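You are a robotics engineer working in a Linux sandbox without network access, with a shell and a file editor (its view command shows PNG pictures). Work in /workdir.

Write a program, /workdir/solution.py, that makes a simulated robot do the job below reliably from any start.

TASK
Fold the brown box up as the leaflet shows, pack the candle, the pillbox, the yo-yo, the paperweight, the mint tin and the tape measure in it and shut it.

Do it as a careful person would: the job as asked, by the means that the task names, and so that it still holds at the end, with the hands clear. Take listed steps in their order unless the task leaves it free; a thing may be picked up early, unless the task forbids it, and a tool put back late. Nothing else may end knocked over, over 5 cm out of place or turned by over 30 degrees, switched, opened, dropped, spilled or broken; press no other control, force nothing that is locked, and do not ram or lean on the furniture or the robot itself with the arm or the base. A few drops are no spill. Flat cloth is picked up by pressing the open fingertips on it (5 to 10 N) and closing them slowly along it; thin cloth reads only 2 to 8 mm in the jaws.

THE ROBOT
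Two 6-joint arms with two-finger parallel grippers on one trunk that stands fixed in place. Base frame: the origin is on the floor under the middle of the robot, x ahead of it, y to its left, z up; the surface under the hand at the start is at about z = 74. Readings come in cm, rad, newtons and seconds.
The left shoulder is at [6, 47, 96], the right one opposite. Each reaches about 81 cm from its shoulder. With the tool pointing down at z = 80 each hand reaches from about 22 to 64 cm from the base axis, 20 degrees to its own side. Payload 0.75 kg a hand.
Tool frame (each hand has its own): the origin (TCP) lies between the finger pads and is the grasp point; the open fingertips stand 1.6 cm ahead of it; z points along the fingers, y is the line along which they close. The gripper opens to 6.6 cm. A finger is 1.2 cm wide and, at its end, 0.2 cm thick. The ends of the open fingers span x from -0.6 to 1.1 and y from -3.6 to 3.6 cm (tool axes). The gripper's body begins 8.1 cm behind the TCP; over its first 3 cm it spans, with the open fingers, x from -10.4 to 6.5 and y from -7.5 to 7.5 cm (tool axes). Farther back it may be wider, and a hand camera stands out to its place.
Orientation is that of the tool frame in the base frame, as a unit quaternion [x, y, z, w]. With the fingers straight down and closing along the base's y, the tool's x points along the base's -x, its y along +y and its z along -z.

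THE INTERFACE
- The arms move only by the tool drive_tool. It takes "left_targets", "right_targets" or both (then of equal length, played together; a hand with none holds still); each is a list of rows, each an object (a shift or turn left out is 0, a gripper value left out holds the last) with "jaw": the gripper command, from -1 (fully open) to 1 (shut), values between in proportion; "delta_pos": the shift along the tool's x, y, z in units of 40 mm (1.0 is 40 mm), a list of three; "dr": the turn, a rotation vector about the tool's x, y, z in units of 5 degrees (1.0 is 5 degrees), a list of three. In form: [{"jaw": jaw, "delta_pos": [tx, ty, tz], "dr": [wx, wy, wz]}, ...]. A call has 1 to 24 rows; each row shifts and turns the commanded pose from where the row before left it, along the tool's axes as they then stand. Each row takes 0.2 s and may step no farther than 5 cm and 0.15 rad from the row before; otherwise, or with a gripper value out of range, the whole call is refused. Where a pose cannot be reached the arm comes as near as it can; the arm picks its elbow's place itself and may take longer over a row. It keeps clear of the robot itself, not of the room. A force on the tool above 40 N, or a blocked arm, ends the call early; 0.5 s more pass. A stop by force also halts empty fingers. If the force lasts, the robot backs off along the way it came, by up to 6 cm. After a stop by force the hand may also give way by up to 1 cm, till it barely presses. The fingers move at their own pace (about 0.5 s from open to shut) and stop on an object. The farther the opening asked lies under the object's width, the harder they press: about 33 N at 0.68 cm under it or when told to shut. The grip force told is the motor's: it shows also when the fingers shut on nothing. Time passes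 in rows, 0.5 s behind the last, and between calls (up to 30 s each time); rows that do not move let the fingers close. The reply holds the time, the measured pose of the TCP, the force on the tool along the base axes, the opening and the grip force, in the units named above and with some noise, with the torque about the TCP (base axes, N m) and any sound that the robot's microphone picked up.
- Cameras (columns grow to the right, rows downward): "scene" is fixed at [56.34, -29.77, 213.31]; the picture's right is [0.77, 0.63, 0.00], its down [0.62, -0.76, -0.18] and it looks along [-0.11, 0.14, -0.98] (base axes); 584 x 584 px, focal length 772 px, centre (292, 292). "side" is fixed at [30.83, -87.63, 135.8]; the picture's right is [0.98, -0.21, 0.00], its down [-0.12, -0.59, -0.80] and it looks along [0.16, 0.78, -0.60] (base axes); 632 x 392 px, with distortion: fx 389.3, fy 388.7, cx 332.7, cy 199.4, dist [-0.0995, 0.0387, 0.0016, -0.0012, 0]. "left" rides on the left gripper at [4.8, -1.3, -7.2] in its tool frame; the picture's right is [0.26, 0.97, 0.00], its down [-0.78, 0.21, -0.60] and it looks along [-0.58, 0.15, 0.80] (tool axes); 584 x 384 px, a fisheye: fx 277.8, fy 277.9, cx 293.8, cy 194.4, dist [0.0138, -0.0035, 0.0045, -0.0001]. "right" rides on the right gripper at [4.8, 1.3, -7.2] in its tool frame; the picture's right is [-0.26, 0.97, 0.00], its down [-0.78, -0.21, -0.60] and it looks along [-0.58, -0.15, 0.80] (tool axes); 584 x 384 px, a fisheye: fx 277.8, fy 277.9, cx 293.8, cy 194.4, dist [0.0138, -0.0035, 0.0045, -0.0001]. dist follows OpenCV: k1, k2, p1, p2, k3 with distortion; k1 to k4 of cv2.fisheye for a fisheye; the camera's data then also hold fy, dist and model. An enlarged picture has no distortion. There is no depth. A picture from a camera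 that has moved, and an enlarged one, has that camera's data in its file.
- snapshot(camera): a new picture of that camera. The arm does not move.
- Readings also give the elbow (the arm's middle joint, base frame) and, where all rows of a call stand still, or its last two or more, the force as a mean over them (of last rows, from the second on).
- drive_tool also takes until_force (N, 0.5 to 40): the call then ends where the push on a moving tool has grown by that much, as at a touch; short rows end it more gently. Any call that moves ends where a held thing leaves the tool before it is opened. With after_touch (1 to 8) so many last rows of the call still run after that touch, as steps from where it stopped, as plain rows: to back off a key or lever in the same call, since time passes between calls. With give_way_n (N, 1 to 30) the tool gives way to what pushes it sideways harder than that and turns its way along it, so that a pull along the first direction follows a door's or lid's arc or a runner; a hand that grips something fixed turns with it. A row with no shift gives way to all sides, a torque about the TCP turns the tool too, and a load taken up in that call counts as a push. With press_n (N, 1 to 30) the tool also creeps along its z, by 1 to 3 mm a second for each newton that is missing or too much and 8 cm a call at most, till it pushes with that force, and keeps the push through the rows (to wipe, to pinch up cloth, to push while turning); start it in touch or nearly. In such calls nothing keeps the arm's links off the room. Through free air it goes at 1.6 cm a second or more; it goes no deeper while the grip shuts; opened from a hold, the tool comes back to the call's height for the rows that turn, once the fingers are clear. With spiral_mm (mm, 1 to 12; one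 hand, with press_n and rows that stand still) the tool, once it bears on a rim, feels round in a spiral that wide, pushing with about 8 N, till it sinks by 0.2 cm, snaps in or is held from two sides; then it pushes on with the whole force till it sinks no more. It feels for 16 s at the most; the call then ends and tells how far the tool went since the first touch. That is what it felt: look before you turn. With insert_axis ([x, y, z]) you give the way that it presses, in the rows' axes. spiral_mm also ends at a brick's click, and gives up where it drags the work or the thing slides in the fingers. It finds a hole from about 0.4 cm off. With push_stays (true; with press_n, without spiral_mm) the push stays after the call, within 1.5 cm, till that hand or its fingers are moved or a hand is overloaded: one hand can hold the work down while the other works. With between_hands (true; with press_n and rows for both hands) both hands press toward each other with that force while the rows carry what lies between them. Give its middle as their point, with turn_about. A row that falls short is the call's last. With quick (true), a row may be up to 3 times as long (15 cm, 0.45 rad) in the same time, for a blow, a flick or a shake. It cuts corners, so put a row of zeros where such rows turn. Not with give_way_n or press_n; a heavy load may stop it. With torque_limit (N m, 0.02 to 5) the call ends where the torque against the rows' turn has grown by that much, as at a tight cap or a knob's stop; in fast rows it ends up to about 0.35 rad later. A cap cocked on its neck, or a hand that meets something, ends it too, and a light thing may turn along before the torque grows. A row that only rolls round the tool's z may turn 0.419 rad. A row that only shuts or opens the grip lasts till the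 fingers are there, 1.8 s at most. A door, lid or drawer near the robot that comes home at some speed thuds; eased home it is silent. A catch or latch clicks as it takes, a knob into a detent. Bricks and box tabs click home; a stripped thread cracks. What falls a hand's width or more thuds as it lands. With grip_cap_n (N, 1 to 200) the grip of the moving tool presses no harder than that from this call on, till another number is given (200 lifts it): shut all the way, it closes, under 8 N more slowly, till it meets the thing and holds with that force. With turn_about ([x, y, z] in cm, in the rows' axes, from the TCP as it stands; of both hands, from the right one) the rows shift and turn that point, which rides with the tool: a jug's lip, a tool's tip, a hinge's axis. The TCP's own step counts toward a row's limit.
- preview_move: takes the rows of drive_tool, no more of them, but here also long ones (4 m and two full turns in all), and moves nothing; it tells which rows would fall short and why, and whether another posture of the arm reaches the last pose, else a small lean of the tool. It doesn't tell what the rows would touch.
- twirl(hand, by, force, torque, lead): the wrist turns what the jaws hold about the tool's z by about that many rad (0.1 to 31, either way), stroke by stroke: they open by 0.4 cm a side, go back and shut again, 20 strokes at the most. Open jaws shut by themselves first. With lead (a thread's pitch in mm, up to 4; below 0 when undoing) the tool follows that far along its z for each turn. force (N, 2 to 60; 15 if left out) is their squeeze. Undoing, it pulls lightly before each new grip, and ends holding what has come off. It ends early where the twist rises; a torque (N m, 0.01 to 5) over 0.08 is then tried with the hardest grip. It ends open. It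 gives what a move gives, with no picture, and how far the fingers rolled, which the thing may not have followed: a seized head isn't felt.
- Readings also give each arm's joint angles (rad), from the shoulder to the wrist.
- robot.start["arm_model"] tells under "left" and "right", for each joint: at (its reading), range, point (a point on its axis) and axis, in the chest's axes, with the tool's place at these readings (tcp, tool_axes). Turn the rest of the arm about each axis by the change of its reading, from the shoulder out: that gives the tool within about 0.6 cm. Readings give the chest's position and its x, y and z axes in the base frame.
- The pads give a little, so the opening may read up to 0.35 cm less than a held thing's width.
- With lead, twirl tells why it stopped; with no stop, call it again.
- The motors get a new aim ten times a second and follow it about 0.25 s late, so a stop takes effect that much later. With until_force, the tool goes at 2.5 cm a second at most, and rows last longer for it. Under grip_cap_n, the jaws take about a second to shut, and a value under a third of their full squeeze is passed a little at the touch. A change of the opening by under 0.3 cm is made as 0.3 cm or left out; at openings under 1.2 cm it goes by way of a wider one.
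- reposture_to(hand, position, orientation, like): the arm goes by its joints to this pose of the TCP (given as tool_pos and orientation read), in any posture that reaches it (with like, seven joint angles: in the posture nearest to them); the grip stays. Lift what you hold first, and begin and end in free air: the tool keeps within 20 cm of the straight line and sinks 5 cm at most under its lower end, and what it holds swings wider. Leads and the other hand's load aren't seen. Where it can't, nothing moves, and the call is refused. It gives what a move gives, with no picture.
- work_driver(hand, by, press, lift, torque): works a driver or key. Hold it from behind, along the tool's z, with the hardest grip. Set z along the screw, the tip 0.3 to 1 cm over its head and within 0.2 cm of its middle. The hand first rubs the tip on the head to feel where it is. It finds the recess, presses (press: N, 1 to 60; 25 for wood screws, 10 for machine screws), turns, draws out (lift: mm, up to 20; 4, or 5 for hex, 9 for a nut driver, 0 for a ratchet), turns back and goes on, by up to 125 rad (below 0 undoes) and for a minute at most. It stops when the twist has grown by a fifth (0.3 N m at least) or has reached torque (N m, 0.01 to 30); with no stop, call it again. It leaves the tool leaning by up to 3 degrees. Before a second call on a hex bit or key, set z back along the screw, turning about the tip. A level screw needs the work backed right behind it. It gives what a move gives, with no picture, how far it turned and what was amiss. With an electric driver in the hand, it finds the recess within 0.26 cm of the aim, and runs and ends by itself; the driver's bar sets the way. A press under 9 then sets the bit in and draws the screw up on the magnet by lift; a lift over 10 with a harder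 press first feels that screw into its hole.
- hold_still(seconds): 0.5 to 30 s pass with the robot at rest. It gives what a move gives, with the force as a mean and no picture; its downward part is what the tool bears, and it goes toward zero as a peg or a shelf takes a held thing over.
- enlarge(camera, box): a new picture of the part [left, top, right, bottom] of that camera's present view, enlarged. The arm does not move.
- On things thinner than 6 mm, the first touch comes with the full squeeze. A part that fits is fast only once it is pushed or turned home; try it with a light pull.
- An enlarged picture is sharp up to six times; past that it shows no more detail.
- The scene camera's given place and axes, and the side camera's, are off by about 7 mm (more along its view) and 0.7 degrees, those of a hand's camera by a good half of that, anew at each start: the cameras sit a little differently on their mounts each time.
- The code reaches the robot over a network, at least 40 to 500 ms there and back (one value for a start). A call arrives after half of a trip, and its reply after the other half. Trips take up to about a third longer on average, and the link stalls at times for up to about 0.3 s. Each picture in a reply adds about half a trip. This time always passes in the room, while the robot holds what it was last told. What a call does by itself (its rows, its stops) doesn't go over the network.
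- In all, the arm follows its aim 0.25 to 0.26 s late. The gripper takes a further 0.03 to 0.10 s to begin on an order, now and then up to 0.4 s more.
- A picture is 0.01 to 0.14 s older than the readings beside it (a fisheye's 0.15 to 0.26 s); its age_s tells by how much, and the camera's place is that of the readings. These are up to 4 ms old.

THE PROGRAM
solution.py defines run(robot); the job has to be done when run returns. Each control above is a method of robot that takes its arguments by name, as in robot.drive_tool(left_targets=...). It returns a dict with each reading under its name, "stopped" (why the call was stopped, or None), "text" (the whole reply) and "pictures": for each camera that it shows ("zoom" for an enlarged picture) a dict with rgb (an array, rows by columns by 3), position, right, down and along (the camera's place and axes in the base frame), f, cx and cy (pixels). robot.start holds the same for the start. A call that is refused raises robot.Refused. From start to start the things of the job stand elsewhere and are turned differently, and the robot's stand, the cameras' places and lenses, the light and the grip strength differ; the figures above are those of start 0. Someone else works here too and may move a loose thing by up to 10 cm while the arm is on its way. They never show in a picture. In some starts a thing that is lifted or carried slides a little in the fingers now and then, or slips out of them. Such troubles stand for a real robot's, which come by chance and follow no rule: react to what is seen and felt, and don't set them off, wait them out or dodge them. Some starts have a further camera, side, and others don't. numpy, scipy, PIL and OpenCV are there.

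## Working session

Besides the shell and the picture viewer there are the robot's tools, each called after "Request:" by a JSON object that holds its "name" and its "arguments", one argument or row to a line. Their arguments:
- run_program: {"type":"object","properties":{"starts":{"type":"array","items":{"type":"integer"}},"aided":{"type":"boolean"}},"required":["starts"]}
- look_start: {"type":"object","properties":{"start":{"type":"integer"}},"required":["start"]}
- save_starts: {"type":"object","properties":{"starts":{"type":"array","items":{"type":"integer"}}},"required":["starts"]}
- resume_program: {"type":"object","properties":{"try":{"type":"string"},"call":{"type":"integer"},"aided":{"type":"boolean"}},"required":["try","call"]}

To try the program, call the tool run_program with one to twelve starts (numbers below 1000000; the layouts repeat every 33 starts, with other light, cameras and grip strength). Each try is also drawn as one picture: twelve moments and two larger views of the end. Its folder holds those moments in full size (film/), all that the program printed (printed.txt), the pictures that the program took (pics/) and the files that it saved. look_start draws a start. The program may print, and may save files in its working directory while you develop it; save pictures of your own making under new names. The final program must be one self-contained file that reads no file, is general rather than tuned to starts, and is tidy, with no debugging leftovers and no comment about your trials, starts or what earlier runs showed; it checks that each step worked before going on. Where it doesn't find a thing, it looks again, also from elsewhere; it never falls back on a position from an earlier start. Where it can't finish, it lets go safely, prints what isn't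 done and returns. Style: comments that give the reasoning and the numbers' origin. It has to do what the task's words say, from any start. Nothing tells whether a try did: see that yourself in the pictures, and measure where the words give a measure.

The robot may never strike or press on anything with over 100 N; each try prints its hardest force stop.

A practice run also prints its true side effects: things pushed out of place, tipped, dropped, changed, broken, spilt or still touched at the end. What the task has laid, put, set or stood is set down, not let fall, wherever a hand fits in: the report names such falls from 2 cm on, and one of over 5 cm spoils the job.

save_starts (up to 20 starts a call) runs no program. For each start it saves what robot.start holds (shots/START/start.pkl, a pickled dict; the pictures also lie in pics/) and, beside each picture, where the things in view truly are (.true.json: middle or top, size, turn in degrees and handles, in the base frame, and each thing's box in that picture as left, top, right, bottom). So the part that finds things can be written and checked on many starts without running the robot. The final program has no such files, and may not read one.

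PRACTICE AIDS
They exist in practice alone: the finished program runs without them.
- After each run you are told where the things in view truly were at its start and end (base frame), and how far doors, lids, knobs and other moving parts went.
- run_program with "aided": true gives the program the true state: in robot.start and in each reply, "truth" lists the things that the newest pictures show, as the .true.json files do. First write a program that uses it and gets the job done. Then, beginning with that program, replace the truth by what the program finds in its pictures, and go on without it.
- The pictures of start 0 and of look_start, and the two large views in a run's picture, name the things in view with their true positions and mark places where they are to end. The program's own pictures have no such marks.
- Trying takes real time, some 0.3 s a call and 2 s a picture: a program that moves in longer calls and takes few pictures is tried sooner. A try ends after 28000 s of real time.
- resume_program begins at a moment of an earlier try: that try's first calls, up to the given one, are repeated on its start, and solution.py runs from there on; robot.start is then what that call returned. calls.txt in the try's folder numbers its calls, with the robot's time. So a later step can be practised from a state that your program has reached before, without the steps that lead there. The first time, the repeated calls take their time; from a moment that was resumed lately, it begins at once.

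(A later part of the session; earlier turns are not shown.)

```bash
cd /workdir; cat s/g_steps.py
```

```text
# ------------------------------------------------------------------------------------------- folding steps
# All poses here are in the box frame. A step tells what room it needs, works, and is judged by the next look.

class Step:
    name = ""
    hinges = ()     # creases that the step may change a lot, in the order in which to look for them
    tries = 4

    def done(self, job):
        raise NotImplementedError

    def will_do(self, job):
        """Whether the job can go on although the tries are used up."""
        return False

    def needs(self, box):
        raise NotImplementedError

    def run(self, job):
        raise NotImplementedError


def blend(keys, count):
    """`count` + 1 rows spread evenly through a table of key rows."""
    places = np.linspace(0, len(keys) - 1, count + 1)
    return np.array([np.interp(places, range(len(keys)), column) for column in np.transpose(keys)]).T


def tipped(degrees):
    """Fingers pointing down and by this much toward the box's front."""
    return vec(0, sin(degrees), -cos(degrees))


class Pin:
    """A hand that holds the box down by pressing on its floor."""

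    def __init__(self, hand, x, y, pitches, opening):
        # The fingers close across the box, which turns the hand's bulky side away from the other hand.
        self.need = Need(hand, {k: [hand_at(vec(x, y, CARD), tipped(k), SIDE[hand] * X, opening)] for k in pitches})

    def press(self, job, glance=False):
        arm, pose = job.arms[self.need.hand], self.need.ways[job.way(self.need)][0]
        job.hover(arm, pose, glance=glance)
        arm.line(job.world(pose), step=1.5)
        arm.bear(23)


class Flap(NamedTuple):
    hinge: np.ndarray
    out: np.ndarray
    length: float
    sign: int


FLAPS = {"far side": Flap(PANELS["far side"].hinge, X, 4.55, -1),
         "near side": Flap(PANELS["near side"].hinge, -X, 4.55, 1),
         "far wing": Flap(PANELS["far wing"].hinge, X, 3.79, -1),
         "near wing": Flap(PANELS["near wing"].hinge, -X, 3.79, 1),
         "tuck": Flap(PANELS["tuck"].hinge, -Y, 3.74, -1),
         "wall top": Flap(vec(0, 13.5, CARD / 2), Y, 4.62, 1)}      # its two creases act as one


def bend_of(box):
    return box.angles["wall top"] + box.angles["inner wall"]


class Fold(Step):
    """Fold a flap with one hand: the inner fingertip holds the card down, the outer finger folds."""
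    tries = 7
    ROLL = 48           # the hand rolls outward no farther, or its finger rail meets the table
    PAD_LEAN = 6        # a finger's inner face falls back from its tip by this angle

    def __init__(self, hinge, wanted, least, bend_to):
        """The flap is to rest at `wanted` degrees, for which it is bent to `bend_to`."""
        self.name, self.hinges, self.flap = f"folding the {hinge}", (hinge,), FLAPS[hinge]
        self.wanted, self.least, self.bend_to = wanted, least, bend_to
        flap, signs = self.flap, (self.flap.sign, -self.flap.sign)
        self.lifting = Need("right", {(sign, roll): [straddle(flap.hinge, flap.out, k, flap.length, sign)
                                                     for k in (0, roll / 2, roll)]
                                      for roll in (45, 40) for sign in signs})
        self.pinching = Need("right", {(sign, lean): [self.pinch_pose(*k, sign, lean) for k in (
            (1.5, 0, WIDE), (1.5, 24, 5.5), (1.5, self.ROLL, 5), (3.9, 0, WIDE), (3.9, self.ROLL, 1))]
            for sign in signs for lean in (0, 10, -10, 18, -18)})

    def angle(self, box):
        return bend_of(box) if self.hinges == ("wall top",) else box.angles[self.hinges[0]]

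    def done(self, job):
        return self.angle(job.box) >= self.wanted

    def will_do(self, job):
        return self.angle(job.box) >= self.least

    def lies_flat(self, box):
        return self.angle(box) < 9      # the edge is then too low for a pad to get under it

    def needs(self, box):
        return [self.lifting, self.pinching] if self.lies_flat(box) else [self.pinching]

    def run(self, job):
        (self.lift if self.lies_flat(job.box) else self.pinch)(job, job.right)

    def lift(self, job, arm):
        """Pinch the flat flap between its cut edge and the seam of its crease, and roll it up."""
        flap, (sign, top) = self.flap, job.way(self.lifting)
        width = min(flap.length + 2.1, WIDE)
        foot = flap.hinge + flap.out * (flap.length + 0.45) - UP * CARD / 2
        level = -np.degrees(CARD / width) - 0.5     # one tip on the table and one on the card

        def standing(height, roll):
            return straddle_outer(foot + UP * height, flap.out, roll, width, sign, width)

        job.hover(arm, standing(0, -6))
        arm.line(job.world(standing(0.6, -6)))
        arm.settle()
        arm.line(job.world(standing(-0.1, -6)), step=0.4)
        arm.push = -5 * UP
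        arm.line(job.world(standing(0, level)))
        arm.bear(26)
        held = arm.grip(0, cap=10)
        seam = foot - flap.out * (held + width) / 2 + UP * CARD
        arm.follow(job.world(straddle(seam + UP * 0.2 * max(sin(roll), 0), flap.out, roll, held, sign))
                   for roll in np.linspace(level, top, 8)[1:])
        arm.unload()
        arm.follow(job.world(straddle(seam + UP * 0.3, flap.out, roll, gap, sign, gap))
                   for roll, gap in blend([(top, held), (10, WIDE)], 4)[1:])

    def pinch_pose(self, inset, roll, width, sign, lean, opening=None, rise=0.0):
        tip = self.flap.hinge - self.flap.out * inset + UP * CARD / 2
        # A fingertip that rolls or leans stands on its edge or corner, a little higher.
        raised = tip + UP * (rise + 0.15 * sin(roll) + 0.6 * abs(sin(lean)))
        return straddle(raised, self.flap.out, roll, width, sign, opening).pitched(lean * sign, tip)

    def pinch_plan(self, inset, start):
        """Rows of flap angle, hand roll and opening that keep the flap's edge on one spot of the outer pad."""
        def outer_face(angle):      # root, direction and edge, seen from the inner fingertip
            way = vec(cos(angle), sin(angle))
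            root = vec(inset + way[1] * CARD / 2, -(way[0] + 1) * CARD / 2)
            return root, way, root + self.flap.length * way

        spot, roll, rows = min(outer_face(start)[2][1], 2.2), 0.0, []
        for angle in np.linspace(start, self.bend_to, int(max(self.bend_to - start, 0) / 5) + 2):
            edge = outer_face(min(angle, 125))[2]
            follows = np.arctan2(edge[1], edge[0]) - np.arcsin(min(spot / np.linalg.norm(edge), 0.99))
            roll = min(self.ROLL, max(roll, np.degrees(follows)))
            hand = np.array([(cos(roll), sin(roll)), (-sin(roll), cos(roll))])
            root, way, edge = (hand @ k for k in outer_face(angle))
            width = edge[0] - max(edge[1], 0) * np.tan(np.radians(self.PAD_LEAN))
            if root[1] < 0 < way[1] - 1e-3:     # past upright it is the fingertip that bears on the face
                width = max(width * (edge[1] > 0), root[0] - way[0] * root[1] / way[1])
            # With the flap nearly in line with the pinch, closing would only crush it.
            if rows and (width < 0.5 or (roll == self.ROLL and angle - roll < 42 and angle < 95)):
                break
            rows.append((angle, roll, width))
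        return np.array(rows)

    def pinch(self, job, arm):
        """Stand the inner fingertip inside the crease and close the outer finger over the raised flap."""
        sign, lean = job.way(self.pinching)
        start = min(self.angle(job.box), 100)
        inset = min(3.9, WIDE - 0.5 - self.flap.length * cos(start) - sin(start) * CARD / 2)
        plan = self.pinch_plan(inset, start)
        _, roll, width = plan[0]

        def pose(roll, width, opening, rise=0.0):
            return self.pinch_pose(inset, roll, width, sign, lean, opening, rise)

        job.hover(arm, pose(roll, WIDE, WIDE))
        arm.line(job.world(pose(roll, WIDE, WIDE, 0.5)))
        arm.settle(0.12, 2)
        arm.push = -5 * UP
        arm.line(job.world(pose(roll, WIDE, WIDE)))
        arm.bear(22)
        arm.cap = 10
        arm.follow(job.world(pose(roll, gap, asked)) for gap, asked in blend([(WIDE, WIDE), (width, width - 0.8)], 3)[1:])
        for first in range(1, len(plan), 6):
            part = plan[first:first + 6]
            arm.cap = 10 if part[0, 0] < 100 else 20
            arm.follow(job.world(pose(roll, width, max(width - (0.8 if angle < 100 else 0.3), 0)))
                       for angle, roll, width in part)
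            _, roll, width = part[-1]
            if arm.read("width") > width + 0.4:
                break
        arm.unload()
        arm.cap = 200
        arm.follow(job.world(pose(roll, gap, gap, 0.2))
                   for roll, gap in blend([(roll, arm.read("width")), (15, WIDE)], 8)[1:])


class Ear(Step):
    """Turn an ear in: one fingertip stands on the floor and the other swings the ear round it.

    The outer finger leans away at first so that it pushes low; a push at the top would fold the side over."""
    # Heading of the outer finger, roll, opening, share of the lean.
    SWING = blend([(-38, 6, 6.6, 1), (-20, 5, 6.3, 1), (0, 4, 5.3, 0.75), (18, 4, 3.9, 0.33), (33, 4, 2.5, 0),
                   (40, 4, 1.0, 0)], 20)

    def __init__(self, end, place):
        self.name, self.hinges = f"turning the {end} {place} ear in", (f"{end} side", f"{end} {place} ear")
        self.along, self.inward = (Y if place == "front" else -Y), -ENDS[end] * X
        self.tip = self.along * 5.8 - self.inward * (HALF_WIDTH - 2.2) + UP * CARD
        self.need = Need("right", {(lean, sign): [self.pose(row, lean, sign) for row in self.SWING[::4]]
                                   for lean in (24, 20) for sign in (1, -1)})

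    def pose(self, row, lean, sign, width=None):
        heading, roll, planned, share = row
        tip, width = self.tip + UP * 0.5 * sin(lean * share), width or planned
        pose = straddle(tip, self.along * cos(heading) + self.inward * sin(heading), roll, width, sign, width)
        return pose.pitched(-lean * share * sign * self.inward[0] * self.along[1], tip)

    def done(self, job):
        return job.box.angles[self.hinges[1]] >= 55

    def will_do(self, job):
        return job.box.angles[self.hinges[1]] >= 42

    def needs(self, box):
        return [self.need]

    def run(self, job):
        arm, way = job.right, job.way(self.need)
        start, aside = self.pose(self.SWING[0], *way), 0.3 * self.along - 1.1 * self.inward
        job.hover(arm, start.shifted(aside))
        arm.line(job.world(start.shifted(aside + 0.6 * UP)))
        arm.line(job.world(start.shifted(0.5 * UP)), step=0.6)
        arm.settle(0.15, 2)
        arm.push = -5 * UP
        arm.line(job.world(start))
        arm.bear(21)
        arm.cap = 8
        for last in range(4, len(self.SWING), 4):
            arm.follow(job.world(self.pose(row, *way)) for row in self.SWING[last - 3:last + 1])
            if arm.read("width") > self.SWING[last, 2] + 0.5:
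                break
        arm.follow(job.world(self.pose(self.SWING[last - k], *way, min(WIDE, self.SWING[last, 2] + k)))
                   for k in range(1, 5))
        arm.cap = 200


FRONT_HINGE = PANELS["front wall"].hinge


class RaiseFront(Step):
    """The left finger gets under the bent-up inner wall and swings the whole strip up; the right pins the floor.

    It pushes 7.8 cm from the hinge, since a shorter lever bends the wall's top crease instead."""
    name, hinges = "raising the front wall", ("front wall",)
    # Fingertip from the hinge (y, z) and the hand's roll.
    STROKE = [(8.2, 0.5, -40), (7.9, 1.6, -40)] + [(7.8 * cos(k), 7.8 * sin(k), -40 + (k - 22) / 3)
                                                   for k in range(22, 107, 14)]
    RETREAT = [(3, 7.8, -25), (6, 7.5, -25), (8, 12, -20)]

    def __init__(self):
        self.pin = Pin("right", 4, -2, (20,), 4)
        keys = [(11.4, 2.5, -40), (10, 0.5, -40), self.STROKE[4], self.STROKE[-1]]
        self.need = Need("left", {pitch: [self.pose(*k, pitch) for k in keys] for pitch in (0, -8, 8)})

    @staticmethod
    def pose(y, z, roll, pitch):
        tip = FRONT_HINGE + vec(0, y, z)
        return straddle_outer(tip, Y, roll, 5.5, 1, 5.5).pitched(pitch, tip)

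    def done(self, job):
        return job.box.angles["front wall"] >= 32

    def needs(self, box):
        return [self.pin.need, self.need]

    def run(self, job):
        arm, pitch = job.left, job.way(self.need)
        end = max(job.box.front_profile()[0][2, 0], 7.5) + 0.7

        def through(*rows, step):
            arm.line(*(job.world(self.pose(*row, pitch)) for row in rows), step=step)

        self.pin.press(job, glance=True)
        job.hover(arm, self.pose(end + 1.5, 2.5, -40, pitch), glance=False)
        through((end + 1.5, 2.5, -40), (end, 0.5, -40), step=2.5)
        arm.settle()
        through(*self.STROKE, step=0.7)
        through(*self.RETREAT, step=2.5)


class RollFront(Step):
    """The left hand tips the inner wall over and squeezes the roll shut, then presses its tabs into the slots.

    The right holds a side wall upright: its ear then stops the front wall at 90 degrees, as the roll needs."""
    name, hinges = "rolling the inner wall into its slots", ("front wall",)
    # Inner fingertip from the hinge (y, z) and opening. The squeeze locks itself unless it is at floor level.
    OVER = [(3.5, 6.7, 4), (1.5, 7.3, 4), (-0.5, 7.4, 4)]
    DOWN = [(-2, 7.1, 4.3), (-3.1, 6.1, 4.8), (-3.5, 4.8, 5.2)]
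    IN = [(-3.5, 3.4, 5.2), (-3.1, 2.4, 4.4), (-2.9, 2.2, 3.4)]
    SQUEEZE = [(-2.5, 1.8, 2.8), (-2.4, 0.9, 2.7), (-2.4, 0, 2.7), (-1.9, 0, 1.9), (-1.4, 0, 1.1), (-0.8, 0, 0.3)]

    def __init__(self):
        self.holding = Need("right", {0: [self.hold(90), self.hold(90).shifted(5 * UP)]})
        keys = [(7, 6.3, 4), self.OVER[-1], self.IN[0], self.SQUEEZE[2], self.SQUEEZE[-1]]
        self.need = Need("left", {pitch: [self.pose(*k, pitch) for k in keys] for pitch in (0, -6, 6, -12, 12)})
        self.presses = 0

    @staticmethod
    def hold(angle):
        return hand_at(PANELS["near side"].hinge - 4 * Y + 1.8 * vec(-cos(angle), 0, sin(angle)), -UP, X)

    @staticmethod
    def pose(y, z, opening, pitch, x=-2.0):
        tip = FRONT_HINGE + vec(x, y, z + 0.5 * abs(sin(pitch)))
        return straddle(tip, Y, 0, max(opening, 0.97), 1, opening).pitched(pitch, tip)

    @staticmethod
    def rolled(box):
        return box.angles["front wall"] > 76 and bend_of(box) > 155

    def done(self, job):
        return self.rolled(job.box) and job.rig.clicks >= 2

    def will_do(self, job):
        return self.rolled(job.box)

    def needs(self, box):
        return [self.need] if self.rolled(box) else [self.holding, self.need]

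    def run(self, job):
        pitch = job.way(self.need)
        if self.rolled(job.box):
            # A tab that stayed out is pressed from right above it.
            self.presses += 1
            self.seat(job, pitch, 5.5 * (-1) ** self.presses, glance=True)
        else:
            job.rig.clicks = 0
            self.roll(job, pitch)
            self.seat(job, pitch, -2, glance=False)

    def roll(self, job, pitch):
        holder, arm = job.right, job.left

        def through(rows, push):
            arm.push = job.box.R @ vec(*push)
            arm.line(*(job.world(self.pose(*row, pitch)) for row in rows), step=0.6)

        side = self.hold(job.box.angles["near side"]).opened(3.5)
        job.hover(holder, side)
        holder.line(job.world(side))
        holder.settle(0.15, 2)
        holder.grip(0)
        holder.line(job.world(self.hold(90)), step=1)
        holder.settle(0.15, 2)
        holder.push = -4 * UP
        holder.stay()
        (_, corner, end), _ = job.box.front_profile()
        if bend_of(job.box) < 65:
            start, over, down = (end[0] + 1.6, end[1] - 1.2, 4), self.OVER, self.DOWN
        else:       # a strip that sprang back from an earlier try already hangs over the box
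            touch = corner + unit(end - corner) * 3.3
            start, over, down = (touch[0], touch[1] + 1.2, 5.2), [], [(-1.5, 5.8, 5.2), (-3, 4.6, 5.2)]
        job.hover(arm, self.pose(*start, pitch), rise=4, glance=False)
        arm.line(job.world(self.pose(*start, pitch)))
        arm.settle(0.2, 2)
        through(over, (0, -1.5, 0))
        through(down[:2], (0, -1, -3))
        through(down[2:] + self.IN, (0, 0, -3))
        holder.unload()
        holder.grip(4)
        through(self.SQUEEZE, (0, 0, -3))
        arm.unload()
        arm.grip(0)
        arm.grip(3.5)

    def seat(self, job, pitch, x, glance):
        arm, on_top = job.left, self.pose(-0.8, RIM, 0, pitch, x)
        job.hover(arm, on_top.opened(3.5), rise=3 + 4 * glance, glance=glance)
        arm.grip(0)
        arm.line(job.world(on_top.shifted(1.2 * UP)))
        arm.settle(0.1, 2)
        arm.line(job.world(on_top), step=0.5)
        for force in (18, 24, 30):
            arm.bear(force)
            if job.rig.clicks >= 2 and force > 18:
                break


class BackEars(Step):
    """Squeeze the back ears flat against the sides so that they rest square; half-way in they jam the back wall."""
    name, hinges = "squaring the back ears", ("far back ear", "near back ear")

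    def __init__(self):
        self.pin = Pin("left", 0, 3, (-15, -22, -5), 3)
        self.need = Need("right", {0: [self.pose(end, 2.6, y, 4.5) for end in ENDS for y in (-12, -6.4)]})

    @staticmethod
    def pose(end, inside, y, width):
        """The inner fingertip stands `inside` the side wall's crease."""
        return hand_at(vec(ENDS[end] * (HALF_WIDTH - inside + width / 2), y, 1.8), tipped(20), X, width)

    @staticmethod
    def open_ends(box, wanted):
        return [end for end in ENDS if box.angles[f"{end} back ear"] < wanted]

    def done(self, job):
        return not self.open_ends(job.box, 82)

    def will_do(self, job):
        return not self.open_ends(job.box, 72)

    def needs(self, box):
        return [self.pin.need, self.need]

    def run(self, job):
        arm, squeeze = job.right, blend([(2.6, -7, 4.5), (0.2, -6.4, 0.4)], 6)
        self.pin.press(job, glance=True)
        for end in self.open_ends(job.box, 82):
            job.hover(arm, self.pose(end, 2.6, -12, 4.5), glance=False)
            arm.line(job.world(self.pose(end, 2.6, -12, 4.5)))
            arm.settle(0.15, 2)
            arm.line(job.world(self.pose(end, *squeeze[0])), step=1)
            arm.cap = 15
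            arm.follow(job.world(self.pose(end, *row)) for row in squeeze[1:])
            arm.grip(0, cap=15)
            arm.follow([job.world(self.pose(end, *row)) for row in squeeze[::-1]]
                       + arm.straight(job.world(self.pose(end, 2.6, -10.5, 4.5)), step=0.6,
                                      start=job.world(self.pose(end, *squeeze[0]))))
            arm.cap = 200


BACK_HINGE = PANELS["back wall"].hinge


class RaiseBack(Step):
    """Swing back wall and lid upright by a wing, while the left hand pins the floor; they rest at about 30 degrees."""
    name, hinges = "raising the back wall", ("back wall",)

    def __init__(self):
        self.pin = Pin("left", 0, 3, (-15, -22, -5), 3)
        self.need = Need("right", {end: [self.pose(end, k) for k in (0, 45, 93)] for end in ENDS})

    @staticmethod
    def pose(end, angle):
        """The hand turns less than the wing, which slides round between the pads."""
        grip = BACK_HINGE + turn(X, -angle) @ (PANELS[f"{end} wing"].hinge + vec(0, 0.3, 1.55) - BACK_HINGE)
        return hand_at(grip, tipped(25 - 0.65 * angle), X)

    def done(self, job):
        return job.box.angles["back wall"] >= 22

    def needs(self, box):
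        return [self.pin.need, self.need]

    def run(self, job):
        arm, end, start = job.right, job.way(self.need), job.box.angles["back wall"]
        self.pin.press(job, glance=True)
        grip = self.pose(end, start).opened(3)
        job.hover(arm, grip.shifted(-4 * grip.R[:, 2]), rise=3, glance=False)
        arm.line(job.world(grip.shifted(-4 * grip.R[:, 2])), job.world(grip))
        arm.settle(0.15, 2)
        arm.grip(0, cap=10)
        arm.follow(job.world(self.pose(end, k)) for k in np.r_[np.linspace(start, 93, 22), np.linspace(93, 42, 12)])
        arm.grip(3)
        arm.line(arm.goal.shifted(-7 * arm.goal.R[:, 2]))


class Shut(Step):
    """The right hand pushes the lid over. The left pins the front wall with one fingertip, while the smooth back
    of its other finger funnels the sprung tuck in; that tuck then holds the lid shut."""
    name, hinges = "shutting the lid", ("back wall",)
    # Angles of the back wall and of the lid on it, up to where the tuck meets the funnel.
    SWING = [(55, 4), (88, 10), (89, 30), (89, 55), (88, 64)]
    ALONG = 11.5        # the fingertips push this far from the lid's hinge

    def __init__(self):
        self.pushing = Need("right", {0: [self.pusher(30, 0, 1.5, 14).shifted(-7 * Y)]
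                                      + [self.pusher(*k) for k in self.SWING[:-1] + [(89, 91)]]})
        self.funnel = Need("left", {pitch: [self.guide(pitch)] for pitch in (0, -8, 8)})

    @classmethod
    def pusher(cls, back, lid, off=0.0, along=None):
        slope = back + lid
        way, inward = vec(0, -cos(slope), sin(slope)), vec(0, sin(slope), cos(slope))
        pose = hand_at(BACK_HINGE + BACK_WALL * vec(0, -cos(back), sin(back)) + (along or cls.ALONG) * way + 2 * X,
                       tipped(np.clip(180 - slope, 25, 55)), X, 4)
        # A fingertip is 0.96 cm broad about a middle 0.28 cm off the tool's axis; its corner touches first.
        return pose.shifted(-inward * (off + CARD / 2 + 0.48 * abs(pose.R[:, 0] @ inward)) - 0.28 * pose.R[:, 0])

    @staticmethod
    def guide(pitch):
        tip = vec(-2, 8.25, RIM)
        return straddle_outer(tip, Y, -45, 0.9, 1, 0.9).pitched(pitch, tip)

    def done(self, job):
        return job.box.angles["back wall"] + job.box.angles["lid"] >= 174

    def needs(self, box):
        return [self.pushing, self.funnel]

    def run(self, job):
        arm, guide = job.right, job.left
        back, lid = job.box.angles["back wall"], job.box.angles["lid"]
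        on_wall = self.guide(job.way(self.funnel))
        job.hover(guide, on_wall)
        guide.line(job.world(on_wall.shifted(0.6 * UP)))
        guide.settle(0.08, 4)
        guide.line(job.world(on_wall), step=0.3)
        guide.bear(17)

        behind = self.pusher(back, lid, 1.5, 14).shifted(-7 * Y)
        job.hover(arm, behind, rise=4, glance=False)
        arm.line(job.world(behind), job.world(self.pusher(back, lid, 2.5)))
        keys = [(back, lid)] + [(b, max(k, lid)) for b, k in self.SWING if b + k > back + lid]
        arm.follow(job.world(self.pusher(*row)) for a, b in zip(keys, keys[1:])
                   for row in blend([a, b], int((sum(b) - sum(a)) / 5) + 2)[1:])
        # The tuck's edge is inside the wall once the lid is 10 degrees from level.
        for lid in np.arange(66, 96, 2):
            arm.follow([job.world(self.pusher(87.5, lid))])
            job.note(f"lid {lid}")
            if job.box.local(arm.pose().p)[2] <= self.pusher(87.5, 82).p[2]:
                break
        guide.unload()
        guide.line(guide.goal.shifted(-6 * guide.goal.R[:, 2]))
        job.note("guide off")
        arm.line(job.world(self.pusher(89, 90)), step=0.4)
        job.note("down")
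        arm.bear(18)
        job.rig.call("hold_still", seconds=8)
        job.note("pressed")
        arm.unload()
        arm.line(job.world(self.pusher(89, 90, 3)), step=0.5)
        job.note("off")


class Carry:
    """Take the box to another place: by a side wall that stands, or by pressing on the floor and sliding it."""

    def __init__(self, box):
        ways = {}
        for end, s in ENDS.items():
            angle = box.angles[f"{end} side"]
            grip = PANELS[f"{end} side"].hinge + 2.5 * vec(s * cos(angle), 0, sin(angle))
            ways.update({("grip", end, k): [hand_at(grip, -UP, k * X, 3)] for k in (-1, 1) if angle > 62})
        spots = (0,) if box.angles["far side"] > 20 else (-5, -11, 2)
        ways.update({("press", y, k): [hand_at(vec(0, y, CARD), -UP, turn(UP, k) @ Y, WIDE)]
                     for y in spots for k in (0, 90, -90)})
        self.need = Need("right", ways)

    def run(self, job, place):
        arm, ways = job.right, self.need.ways
        both = Places(job.room, np.array([job.box.origin, place.origin]), vec(job.box.yaw, place.yaw))
        way = max(ways, key=lambda k: min(both.ease("right", ways[k]).min(), 0.5))
        pose = ways[way][0]
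        job.hover(arm, pose)
        arm.line(job.world(pose), step=1.5)
        if way[0] == "grip":
            arm.grip(0)
        else:
            arm.bear(22)
        job.box = place
        arm.line(job.world(pose.opened(None)), step=1)
        arm.unload()
        arm.grip(pose.opening)
```

```bash
cd /workdir; cat w/dev.py w/build.sh w/last.sh w/load.py w/t5.py w/mock.py w/ed.py; ls; ls runs 2>/dev/null | tail -5
```

```text
# =============================================================== DEV
import pickle, builtins, traceback, time, os
np.set_printoptions(precision=2, suppress=True, linewidth=200)
_log = open('out.txt', 'w')
def print(*a): builtins.print(*a, file=_log, flush=True)
def tname(h): return 'brown box ' + h.replace('far', 'left').replace('near', 'right').replace('wing', 'lid wing').replace('tuck', 'lid flap')
def short(h): return {'front wall': 'F', 'wall top': 'T', 'inner wall': 'I', 'back wall': 'B', 'lid': 'L', 'tuck': 'K'}.get(h) or ''.join(w[0] for w in h.split())
_call = Rig.call
def call(self, control, **k):
    r = _call(self, control, **k); self.n = getattr(self, 'n', 0) + 1
    if 'truth' in r:
        self.newest = {x['name'] for x in r['truth']}; self.truth = {**getattr(self, 'truth', {}), **{x['name']: x for x in r['truth']}}
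    if control == 'drive_tool' and r.get('stopped'): print('   STOP', self.n, r['stopped'][11:70])
    if 'out of reach' in r['text']: print('   ', self.n, [l[:200] for l in r['text'].split('\n') if 'out of reach' in l])
    for l in re.findall(r'heard:.*', r['text']): print('   ', self.n, l[:80])
    return r
Rig.call = call
_trace = open('trace.txt', 'w'); JOB = []
_send = Arm.send
def send(self, rows, quick, carrying):
    goal = self.goal
    try: return _send(self, rows, quick, carrying)
    finally:
        b = JOB[0].box; builtins.print(self.rig.n, f'{self.rig.reply["time_s"]:.0f}', self.hand[0], len(rows), 'Q' * quick, b.local(goal.tips), 'e', (self.pose().tips - goal.tips) @ b.R, 'F', vec(*self.read('ft_force')).round(), f'p{np.linalg.norm(self.push):.0f} w{self.opening:.1f}/{self.read("width")} f{self.read("finger_force")}',
            'way', self.way.round().astype(int), 'b', (self.bias[:, :3] * 1000).round().astype(int).ravel(), file=_trace, flush=True)
Arm.send = send
_pic = Rig.picture
def picture(self, camera, part=None):
    c = _pic(self, camera, part); c.raw = dict(next(iter(self.reply['pictures'].values()))); c.name = camera; return c
Rig.picture = picture
def keep(c): return dict(raw=c.raw, p=c.p, R=c.R, bodies=c.bodies, name=c.name)
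def plain(b): return (b.origin, b.yaw, dict(b.angles))
ARM = ('zero', 'mount', 'way', 'bias', 'push', 'opening', 'cap', 'cap_sent', 'in_step')
class Dev(Job):
    def __init__(self, robot):
        JOB.append(self); self.k = 0; self.tb = None; self.data = None
        if not RESUME:
            super().__init__(robot); self.whole.raw = robot.start['pictures']['scene']; self.whole.name = 'scene'; self.rig.n = 0
            self.rig.truth = {x['name']: x for x in robot.start.get('truth', [])}; return
        s = pickle.load(open('/workdir/runs/' + RESUME, 'rb')); robot.start['pictures'] = {'scene': s['whole']['raw']}
        super().__init__(robot); cam = lambda d: Camera(d['raw'], d['bodies']).placed(d['p'], d['R'])
        self.whole = cam(s['whole']); self.whole.raw = s['whole']['raw']; self.whole.name = 'scene'
        self.box, self.blank = Box(*s['box']), Box(*s['blank']); self.tb = s['tb']; self.saved = s['overviews']
        self.overviews = [cam(d) for d in s['overviews']]; self.map_room()
        names = [k.name for k in self.steps]; self.steps = self.steps[names.index(s['step']):]
        self.rig.n, self.rig.truth, self.rig.clicks = s['n'], s['truth'], s['clicks']
        for h, a in self.arms.items():
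            a.__dict__.update(s[h][0]); a.sent, a.goal = Pose(*s[h][1]), Pose(*s[h][2])
    def mark(self, step):
        s = dict(whole=keep(self.whole), box=plain(self.box), blank=plain(self.blank), tb=self.tb, step=step.name, n=self.rig.n, truth=self.rig.truth, clicks=self.rig.clicks,
                 overviews=self.saved if RESUME else [keep(c) for c in self.overviews])
        for h, a in self.arms.items(): s[h] = ({k: getattr(a, k) for k in ARM}, tuple(a.sent), tuple(a.goal))
        pickle.dump(s, open(f'state_{self.rig.n}.pkl', 'wb'))
    def true_box(self):
        T = self.rig.truth; t = T['brown box']; b = Box((*t['centre'][:2], TABLE), t['yaw'] % 360 - 180, {h: T.get(tname(h), {}).get('now', 0) for h in HINGES})
        if tname('lid') in T:
            p = b.local(vec(*T[tname('lid')]['pivot'])); a = np.degrees(np.arctan2(p[2] - .15, -8.65 - p[1])); b.angles['back wall'] = a if a > 4 else 0
        return b
    def store(self, kind, c, **more):
        self.k += 1
        pickle.dump(dict(kind=kind, cam=keep(c), box=plain(self.box), truth=self.rig.truth, newest=getattr(self.rig, 'newest', None), n=self.rig.n, tb=self.tb, **more), open(f'd{self.k:03d}_{kind}.pkl', 'wb'))
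    def scene(self, points=None):
        self.last = super().scene(points); return self.last
    def hand_view(self, arm):
        r = super().hand_view(arm); self.last = r[0]; return r
    def look(self, hinges=()):
        before = plain(self.box)
        try: super().look(hinges)
        finally: self.store('look', self.last, before=before, hinges=hinges)
        A = self.box.angles; t = self.true_box() if self.rig.truth else None
        fr = lambda h: t and tname('lid' if h == 'back wall' else h) in self.rig.newest
        off = lambda h: fr(h) and abs(t.angles[h] - A[h]) > 3
        print(f'  look {self.rig.n} t{self.rig.reply["time_s"]:.0f}', self.box.origin[:2].round(1), round(self.box.yaw), *(['err', np.r_[self.box.origin[:2] - t.origin[:2], self.box.yaw - t.yaw].round(1)] if t and VERBOSE else []),
              ' '.join(f'{short(h)}{A[h]:.0f}' + (f'/{t.angles[h]:.0f}' if fr(h) else '') for h in HINGES if h in hinges or abs(A[h] - before[2][h]) > 3 or off(h)))
    def glance(self, arm):
        try: super().glance(arm); s = None
        except Snag as e: s = e
        c = self.last; f = fit_edges(c, self.box, (10, 6, 4, 3), camera_play=(0.25, 0.5)); self.store('glance', c)
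        tip = arm.pose().tips; d = f.camera.p + f.camera.R @ c.R.T @ (tip - c.p) - tip
        if s or f.share < .7 or abs(d).max() > .25 or f.count < 25: print('   glance', arm.hand[0], f.count, round(f.share, 2), d.round(1), s or '')
        if s: raise s
    def note(self, text):
        if not self.rig.truth: return
        c = self.rig.picture('scene', self.whole.frame_round(self.box.point(vec(0, 3, 5) + np.array([[-12, -10, 0], [12, 10, 0], [-12, 10, 0], [12, -10, 0]])))); t = self.true_box()
        print('    ', text, ' '.join(f'{short(h)}{t.angles[h]:.0f}' for h in HINGES if tname(h) in self.rig.newest or h == 'back wall'), self.box.local(t.origin)[:2].round(1), 'tilt', self.rig.truth['brown box'].get('tilt'),
              'err', (self.right.pose().p - self.right.goal.p).round(1), self.box.local(self.left.pose().tips).round(1))
    def calibrate(self, arm):
        super().calibrate(arm); print('cal', arm.hand, len(self.sightings), np.degrees(arm.zero), arm.mount[:3], 't', self.rig.reply['time_s'])
    def prepare(self):
        if not RESUME: super().prepare()
        self.begun = True
    def way(self, need):
        w = super().way(need); e = place_of(self.room, self.box).ease(need.hand, need.ways[w])[0]
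        if e < .4 or w != next(iter(need.ways)): print('   way', need.hand[0], w, round(e, 1))
        return w
    def work_through(self, step, later):
        self.mark(step); print('STEP', self.rig.n, step.name)
        if step.name == UNTIL: raise SystemExit
        self.snags = 0
        super().work_through(step, later)
    def attempt(self, work, hinges=()):
        def w():
            try: work()
            except Snag:
                self.snags = getattr(self, 'snags', 0) + 1
                if self.snags > 2 and VERBOSE: print(traceback.format_exc()[-500:]); raise SystemExit
                raise
        super().attempt(w, hinges)
_carry = Carry.run
def carry_run(self, job, place): print('  carry to', place.origin[:2], place.yaw); _carry(self, job, place)
Carry.run = carry_run
def run(robot):
    try: Dev(robot).run()
    except SystemExit: pass
    except Exception: print(traceback.format_exc()[-900:])
#!/bin/bash
# build.sh [TRUST] [RESUME] [UNTIL]
cd /workdir; cat s/*.py w/dev.py > solution.py
printf 'VERBOSE=%s\nRESUME="%s"\nUNTIL="%s"\n' "${1:-1}" "$2" "$3" >> solution.py
python3 -c "exec(open('/workdir/solution.py').read())"; rm -f out.txt
#!/bin/bash
cd /workdir; d=$(ls -d runs/* | tail -1); date; echo $d; tail -1 $d/calls.txt | cut -c1-80; ls $d/p*_*.png >/dev/null 2>&1 && python3 w/mont.py w/m.png ${1:-3} ${2:-.8} $d/p*_*.png; cat $d/out.txt | cut -c1-${3:-420}
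import pickle,json,glob,sys,time,os
for f in sorted(glob.glob('/workdir/s/*.py')): exec(compile(open(f).read(),f,'exec'))
sys.path.insert(0,'/workdir/w'); from mont import mont
np.set_printoptions(precision=2,suppress=True,linewidth=200)
def bodies_of(r): return np.concatenate([body_of(h,vec(*r[h+'_joint angles'])[[0,1,3,4,5,6]],r[h+'_width']) for h in('right','left')])
def start(s):
    st=pickle.load(open(f'/workdir/shots/{s}/start.pkl','rb'))
    T={t['name']:t for f in glob.glob(f'/workdir/shots/{s}/pics/*.true.json') for t in json.load(open(f))['things']}
    return st,T
def draw(cam,box,scale=1):
    im=cv2.resize(np.ascontiguousarray(cam.image[...,::-1]).astype(np.uint8),None,fx=scale,fy=scale); L=Lines(cam,box)
    for u,p,s in zip(L.pixels,L.polarity,L.support(1)):
        cv2.circle(im,tuple(int(k) for k in((u+.5)*scale-.5)*16),10,((0,255,0) if p else(255,255,0)) if s>.45 else ((0,0,255) if p else(255,0,255)),-1,shift=4)
    return im
def rec(f):
    d=pickle.load(open(f,'rb')); k=d['cam']; d['c']=Camera(k['raw'],k['bodies']).placed(k['p'],k['R']); d['b']=Box(*d['box']); return d
exec(open('/workdir/w/load.py').read())
ims=[]
for f in sys.argv[1:]:
    d=rec(f); c=d['c']
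    if d['kind']=='glance': F=fit_edges(c,d['b'],(10,6,4,3),camera_play=(.25,.5)); ims.append(draw(F.camera,F.box))
    else: ims.append(draw(c,d['b']))
mont(ims,'w/m.png',3,1)
exec(open('/workdir/w/load.py').read())
class Robot:
    class Refused(Exception): pass
    def __init__(s,st):
        s.start=st; s.r=dict(st); s.t=0; s.n=0; s.worst={}; s.tag=''; s.room=None
    def drive_tool(s,quick=False,grip_cap_n=None,**k):
        (key,rows),=k.items(); h=key[:-8]; p=vec(*s.r[h+'_tool_pos']); R=Rotation.from_quat(s.r[h+'_orientation']).as_matrix(); assert 1<=len(rows)<=24
        for r in rows:
            d=vec(*r['delta_pos'])*4; w=np.radians(vec(*r['dr'])*5); m=3 if quick else 1; assert np.linalg.norm(d)<=5*m and np.linalg.norm(w)<=.15*m
            p=p+R@d; R=R@spin(w); e=ease(h,p,R); c=s.room.clearance(outline_of(p,R)).min() if s.room else 9
            o=s.worst.get(s.tag,(9,9)); s.worst[s.tag]=(min(o[0],e),min(o[1],c))
        q=inverse(h,p,R); s.t+=.2*len(rows)+.8; s.n+=1
        s.r.update({h+'_tool_pos':p,h+'_orientation':Rotation.from_matrix(R).as_quat(),h+'_joint angles':np.insert(q,2,0),h+'_width':(1-r['jaw'])*3.3,h+'_ft_force':[0,0,30],'stopped':None,'text':'','time_s':s.t}); return s.r
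    def hold_still(s,seconds): s.t+=seconds; return s.r
class Mock(Job):
    def survey(s):
        t=s.T['brown box']; s.box=s.blank=Box((*t['centre'][:2],74),t['yaw']%360-180); s.overviews=[s.whole]; s.map_room(); s.rig.robot.room=s.room
    def calibrate(s,arm):
        ps=[eased(arm.hand,s.world(k),spare=1) for k in view_poses(arm.hand)]; ok=[p for p in ps if s.room.ease(arm.hand,p.p,p.R)>=0]; s.log.append(f'cal{len(ok)}'); s.rig.robot.tag='cal'
        for p in ok: arm.travel(p)
    def glance(s,arm): pass
    def way(s,need):
        w=super().way(need); e=place_of(s.room,s.box).ease(need.hand,need.ways[w])[0]
        if e<0: s.log.append(f'[{s.rig.robot.tag} {e:.1f}]')
        return w
    def work_through(s,step,later):
        s.step=step; s.rig.robot.tag=type(step).__name__[:6]+''.join(w[0] for w in step.name.split()[-3:]); super().work_through(step,later)
    def look(s,hinges=()):
        s.clear_view(s.surround(1)); A=s.box.angles; st=getattr(s,'step',None)
        if not hinges: return
        if isinstance(st,Fold): h=hinges[0]; A[h]=17 if A[h]<9 else 37 if A[h]<30 and st.bend_to>100 else st.wanted+6
        elif isinstance(st,Ear): A[hinges[1]]=65
        elif isinstance(st,RaiseFront): A.update({'front wall':41,'wall top':30})
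        elif isinstance(st,RollFront): A.update({'front wall':90,'wall top':88,'inner wall':91,'far side':90,'near side':90,'far front ear':90,'near front ear':90}); s.rig.clicks=2
        elif isinstance(st,BackEars): A.update({h:92 for h in hinges})
        elif isinstance(st,RaiseBack): A['back wall']=30
        elif isinstance(st,Shut): A.update({'back wall':90,'lid':90})
_c=Carry.run
def cr(self,job,place):
    job.log.append(f'{job.rig.robot.tag}>({place.origin[0]:.0f},{place.origin[1]:.0f},{place.yaw:.0f})'); t=job.rig.robot.tag; job.rig.robot.tag='carry'; _c(self,job,place); job.rig.robot.tag=t
Carry.run=cr
if __name__=='__main__':
  for n in map(int,sys.argv[1:]):
    st,T=start(n); r=Robot(st); j=Mock(r); j.T=T; j.log=[]; t0=time.time(); j.run()
    print(n,f't{r.t:.0f} n{r.n} cpu{time.time()-t0:.0f}',' '.join(j.log),'| BAD',' '.join(f'{k}:{a:.1f}/{b:.1f}' for k,(a,b) in r.worst.items() if a<-.8 or b<0))
def sub(path,a,b):
    path='/workdir/'+path; s=open(path).read(); assert s.count(a)==1,(path,a,s.count(a)); open(path,'w').write(s.replace(a,b))
def cut(path,a,b,new):
    path='/workdir/'+path; s=open(path).read(); assert s.count(a)==1,(a,s.count(a)); i=s.index(a); j=s.index(b,i) if b else len(s); open(path,'w').write(s[:i]+new+s[j:])
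pics
runs
s
shots
solution.py
start0
trace.txt
w
051_start0
052_start0
053_start0
054_start0
055_start0
```

```bash
cd /workdir; ls runs/055_start0 | head -100; cat runs/055_start0/out.txt | sed 's/err \[[^]]*\] //' | cut -c1-160
```

```text
calls.txt
d001_glance.pkl
d002_look.pkl
d003_glance.pkl
d004_look.pkl
d005_glance.pkl
d006_look.pkl
d007_glance.pkl
d008_look.pkl
d009_glance.pkl
d010_look.pkl
d011_glance.pkl
d012_look.pkl
d013_glance.pkl
d014_look.pkl
d015_glance.pkl
d016_look.pkl
d017_glance.pkl
d018_look.pkl
d019_glance.pkl
d020_look.pkl
d021_glance.pkl
d022_look.pkl
d023_glance.pkl
d024_look.pkl
d025_glance.pkl
d026_look.pkl
d027_glance.pkl
d028_look.pkl
d029_glance.pkl
d030_look.pkl
d031_glance.pkl
d032_look.pkl
d033_glance.pkl
d034_look.pkl
d035_glance.pkl
d036_look.pkl
d037_glance.pkl
d038_look.pkl
d039_glance.pkl
d040_look.pkl
d041_glance.pkl
d042_look.pkl
d043_glance.pkl
d044_look.pkl
d045_glance.pkl
d046_look.pkl
d047_glance.pkl
d048_look.pkl
film
film.png
out.txt
pics
printed.txt
solution.py
state_110.pkl
state_194.pkl
state_222.pkl
state_241.pkl
state_270.pkl
state_309.pkl
state_329.pkl
state_356.pkl
state_52.pkl
trace.txt
STEP 52 folding the far side
   STOP 66 row 2 (right hand): the held thing left the tool; the comma
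  look 71 t101 [ 40.4 -15.6] 8 fs28
  look 91 t135 [ 39.3 -15.6] 9 fs77
   glance r 64 1.0 [-0.  -0.1  0.3] 
  look 110 t165 [ 38.2 -15.7] 10 fs83
STEP 110 folding the near side
  carry to [ 40. -13.] 0.0
   glance r 86 0.66 [ 0.  -0.  -0.2] 
  look 120 t187 [ 40.  -12.7] 0 
   STOP 136 row 2 (right hand): the held thing left the tool; the comma
  look 141 t222 [ 40.4 -12.8] -1 ns30
  look 158 t249 [ 42.8 -12.5] -1 ns42/41
   way r (1, -10) 1.7
  look 176 t277 [ 44.9 -12.3] -1 ns76/75
   way r (1, -18) 1.7
  look 194 t305 [ 46.1 -12. ] -2 ns81/80
STEP 194 turning the near front ear in
   STOP 197 row 3 (right hand): the force on the tool passed its limit 
Stopped (the force on the tool passed its limit at 40 N); looking again.
  look 201 t317 [ 45.9 -12.1] -1 ns71/70 nfe0/-1
  look 222 t346 [ 45.8 -11.7] -1 ns78/77 nfe67/68
STEP 222 turning the near back ear in
   way r (24, -1) 3.5
  look 241 t371 [ 43.8 -11.5] 1 ns64/63 nbe67/68
STEP 241 turning the far back ear in
  carry to [ 36. -15.] 0.0
  look 251 t391 [ 36.5 -14.6] 4 
   way r (24, -1) 3.4
  look 270 t422 [ 36.6 -14.4] 4 fs71 fbe61
STEP 270 turning the far front ear in
  carry to [ 35. -15.] 4.0
  look 280 t443 [ 35.1 -14.8] 4 
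   way r (20, 1) 1.5
   glance r 42 0.36 [-0.  -0.1  0. ] the box has moved
Stopped (the box has moved); looking again.
  look 288 t462 [ 35.1 -14.8] 3 fs83 ffe0 fbe59
   way r (20, 1) 1.5
  look 309 t496 [ 34.7 -15.5] 4 fs70 ffe60
STEP 309 folding the wall top
   STOP 324 row 2 (right hand): the held thing left the tool; the comma
  look 329 t537 [ 34.8 -16.5] 4 T21
STEP 329 raising the front wall
  carry to [ 37. -11.] 24.0
  look 339 t559 [ 37.7 -10.6] 26 T28/18 fs81
   way l 8 0.1
   glance r 57 0.46 [ 0.2 -0.1  0.2] 
  look 356 t593 [ 38.2 -10.3] 26 F41 T24/19 fs73 ffe68/69
STEP 356 rolling the inner wall into its slots
   STOP 375 row 3 (left hand): the held thing left the tool; the comman
  look 400 t658 [ 38.4 -10.7] 26 F90 T37/80 fs78 ffe74 ns75/89 nfe70/90
   glance r 77 0.56 [ 0.1  0.1 -0. ] 
    421 heard: click, click
  look 445 t727 [ 38.7 -11.6] 26 F90 T36/81 fs88 ffe80 ns78/90 nfe71/90
  carry to [ 39. -10.] 8.0
   glance r 64 0.61 [0. 0. 0.] 
  look 455 t753 [39.3 -9.5] 8 T36/81 ns88/90 nfe78
  look 505 t826 [ 40.1 -10.6] 6 F89 T39/82 nfe84
   way l -6 1.4
  look 555 t901 [ 40.6 -11.8] 5 F89 T39/82
Giving up: rolling the inner wall into its slots does not take. Not done: rolling the inner wall into its slots, folding the far wing, folding the near wing, fo
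```

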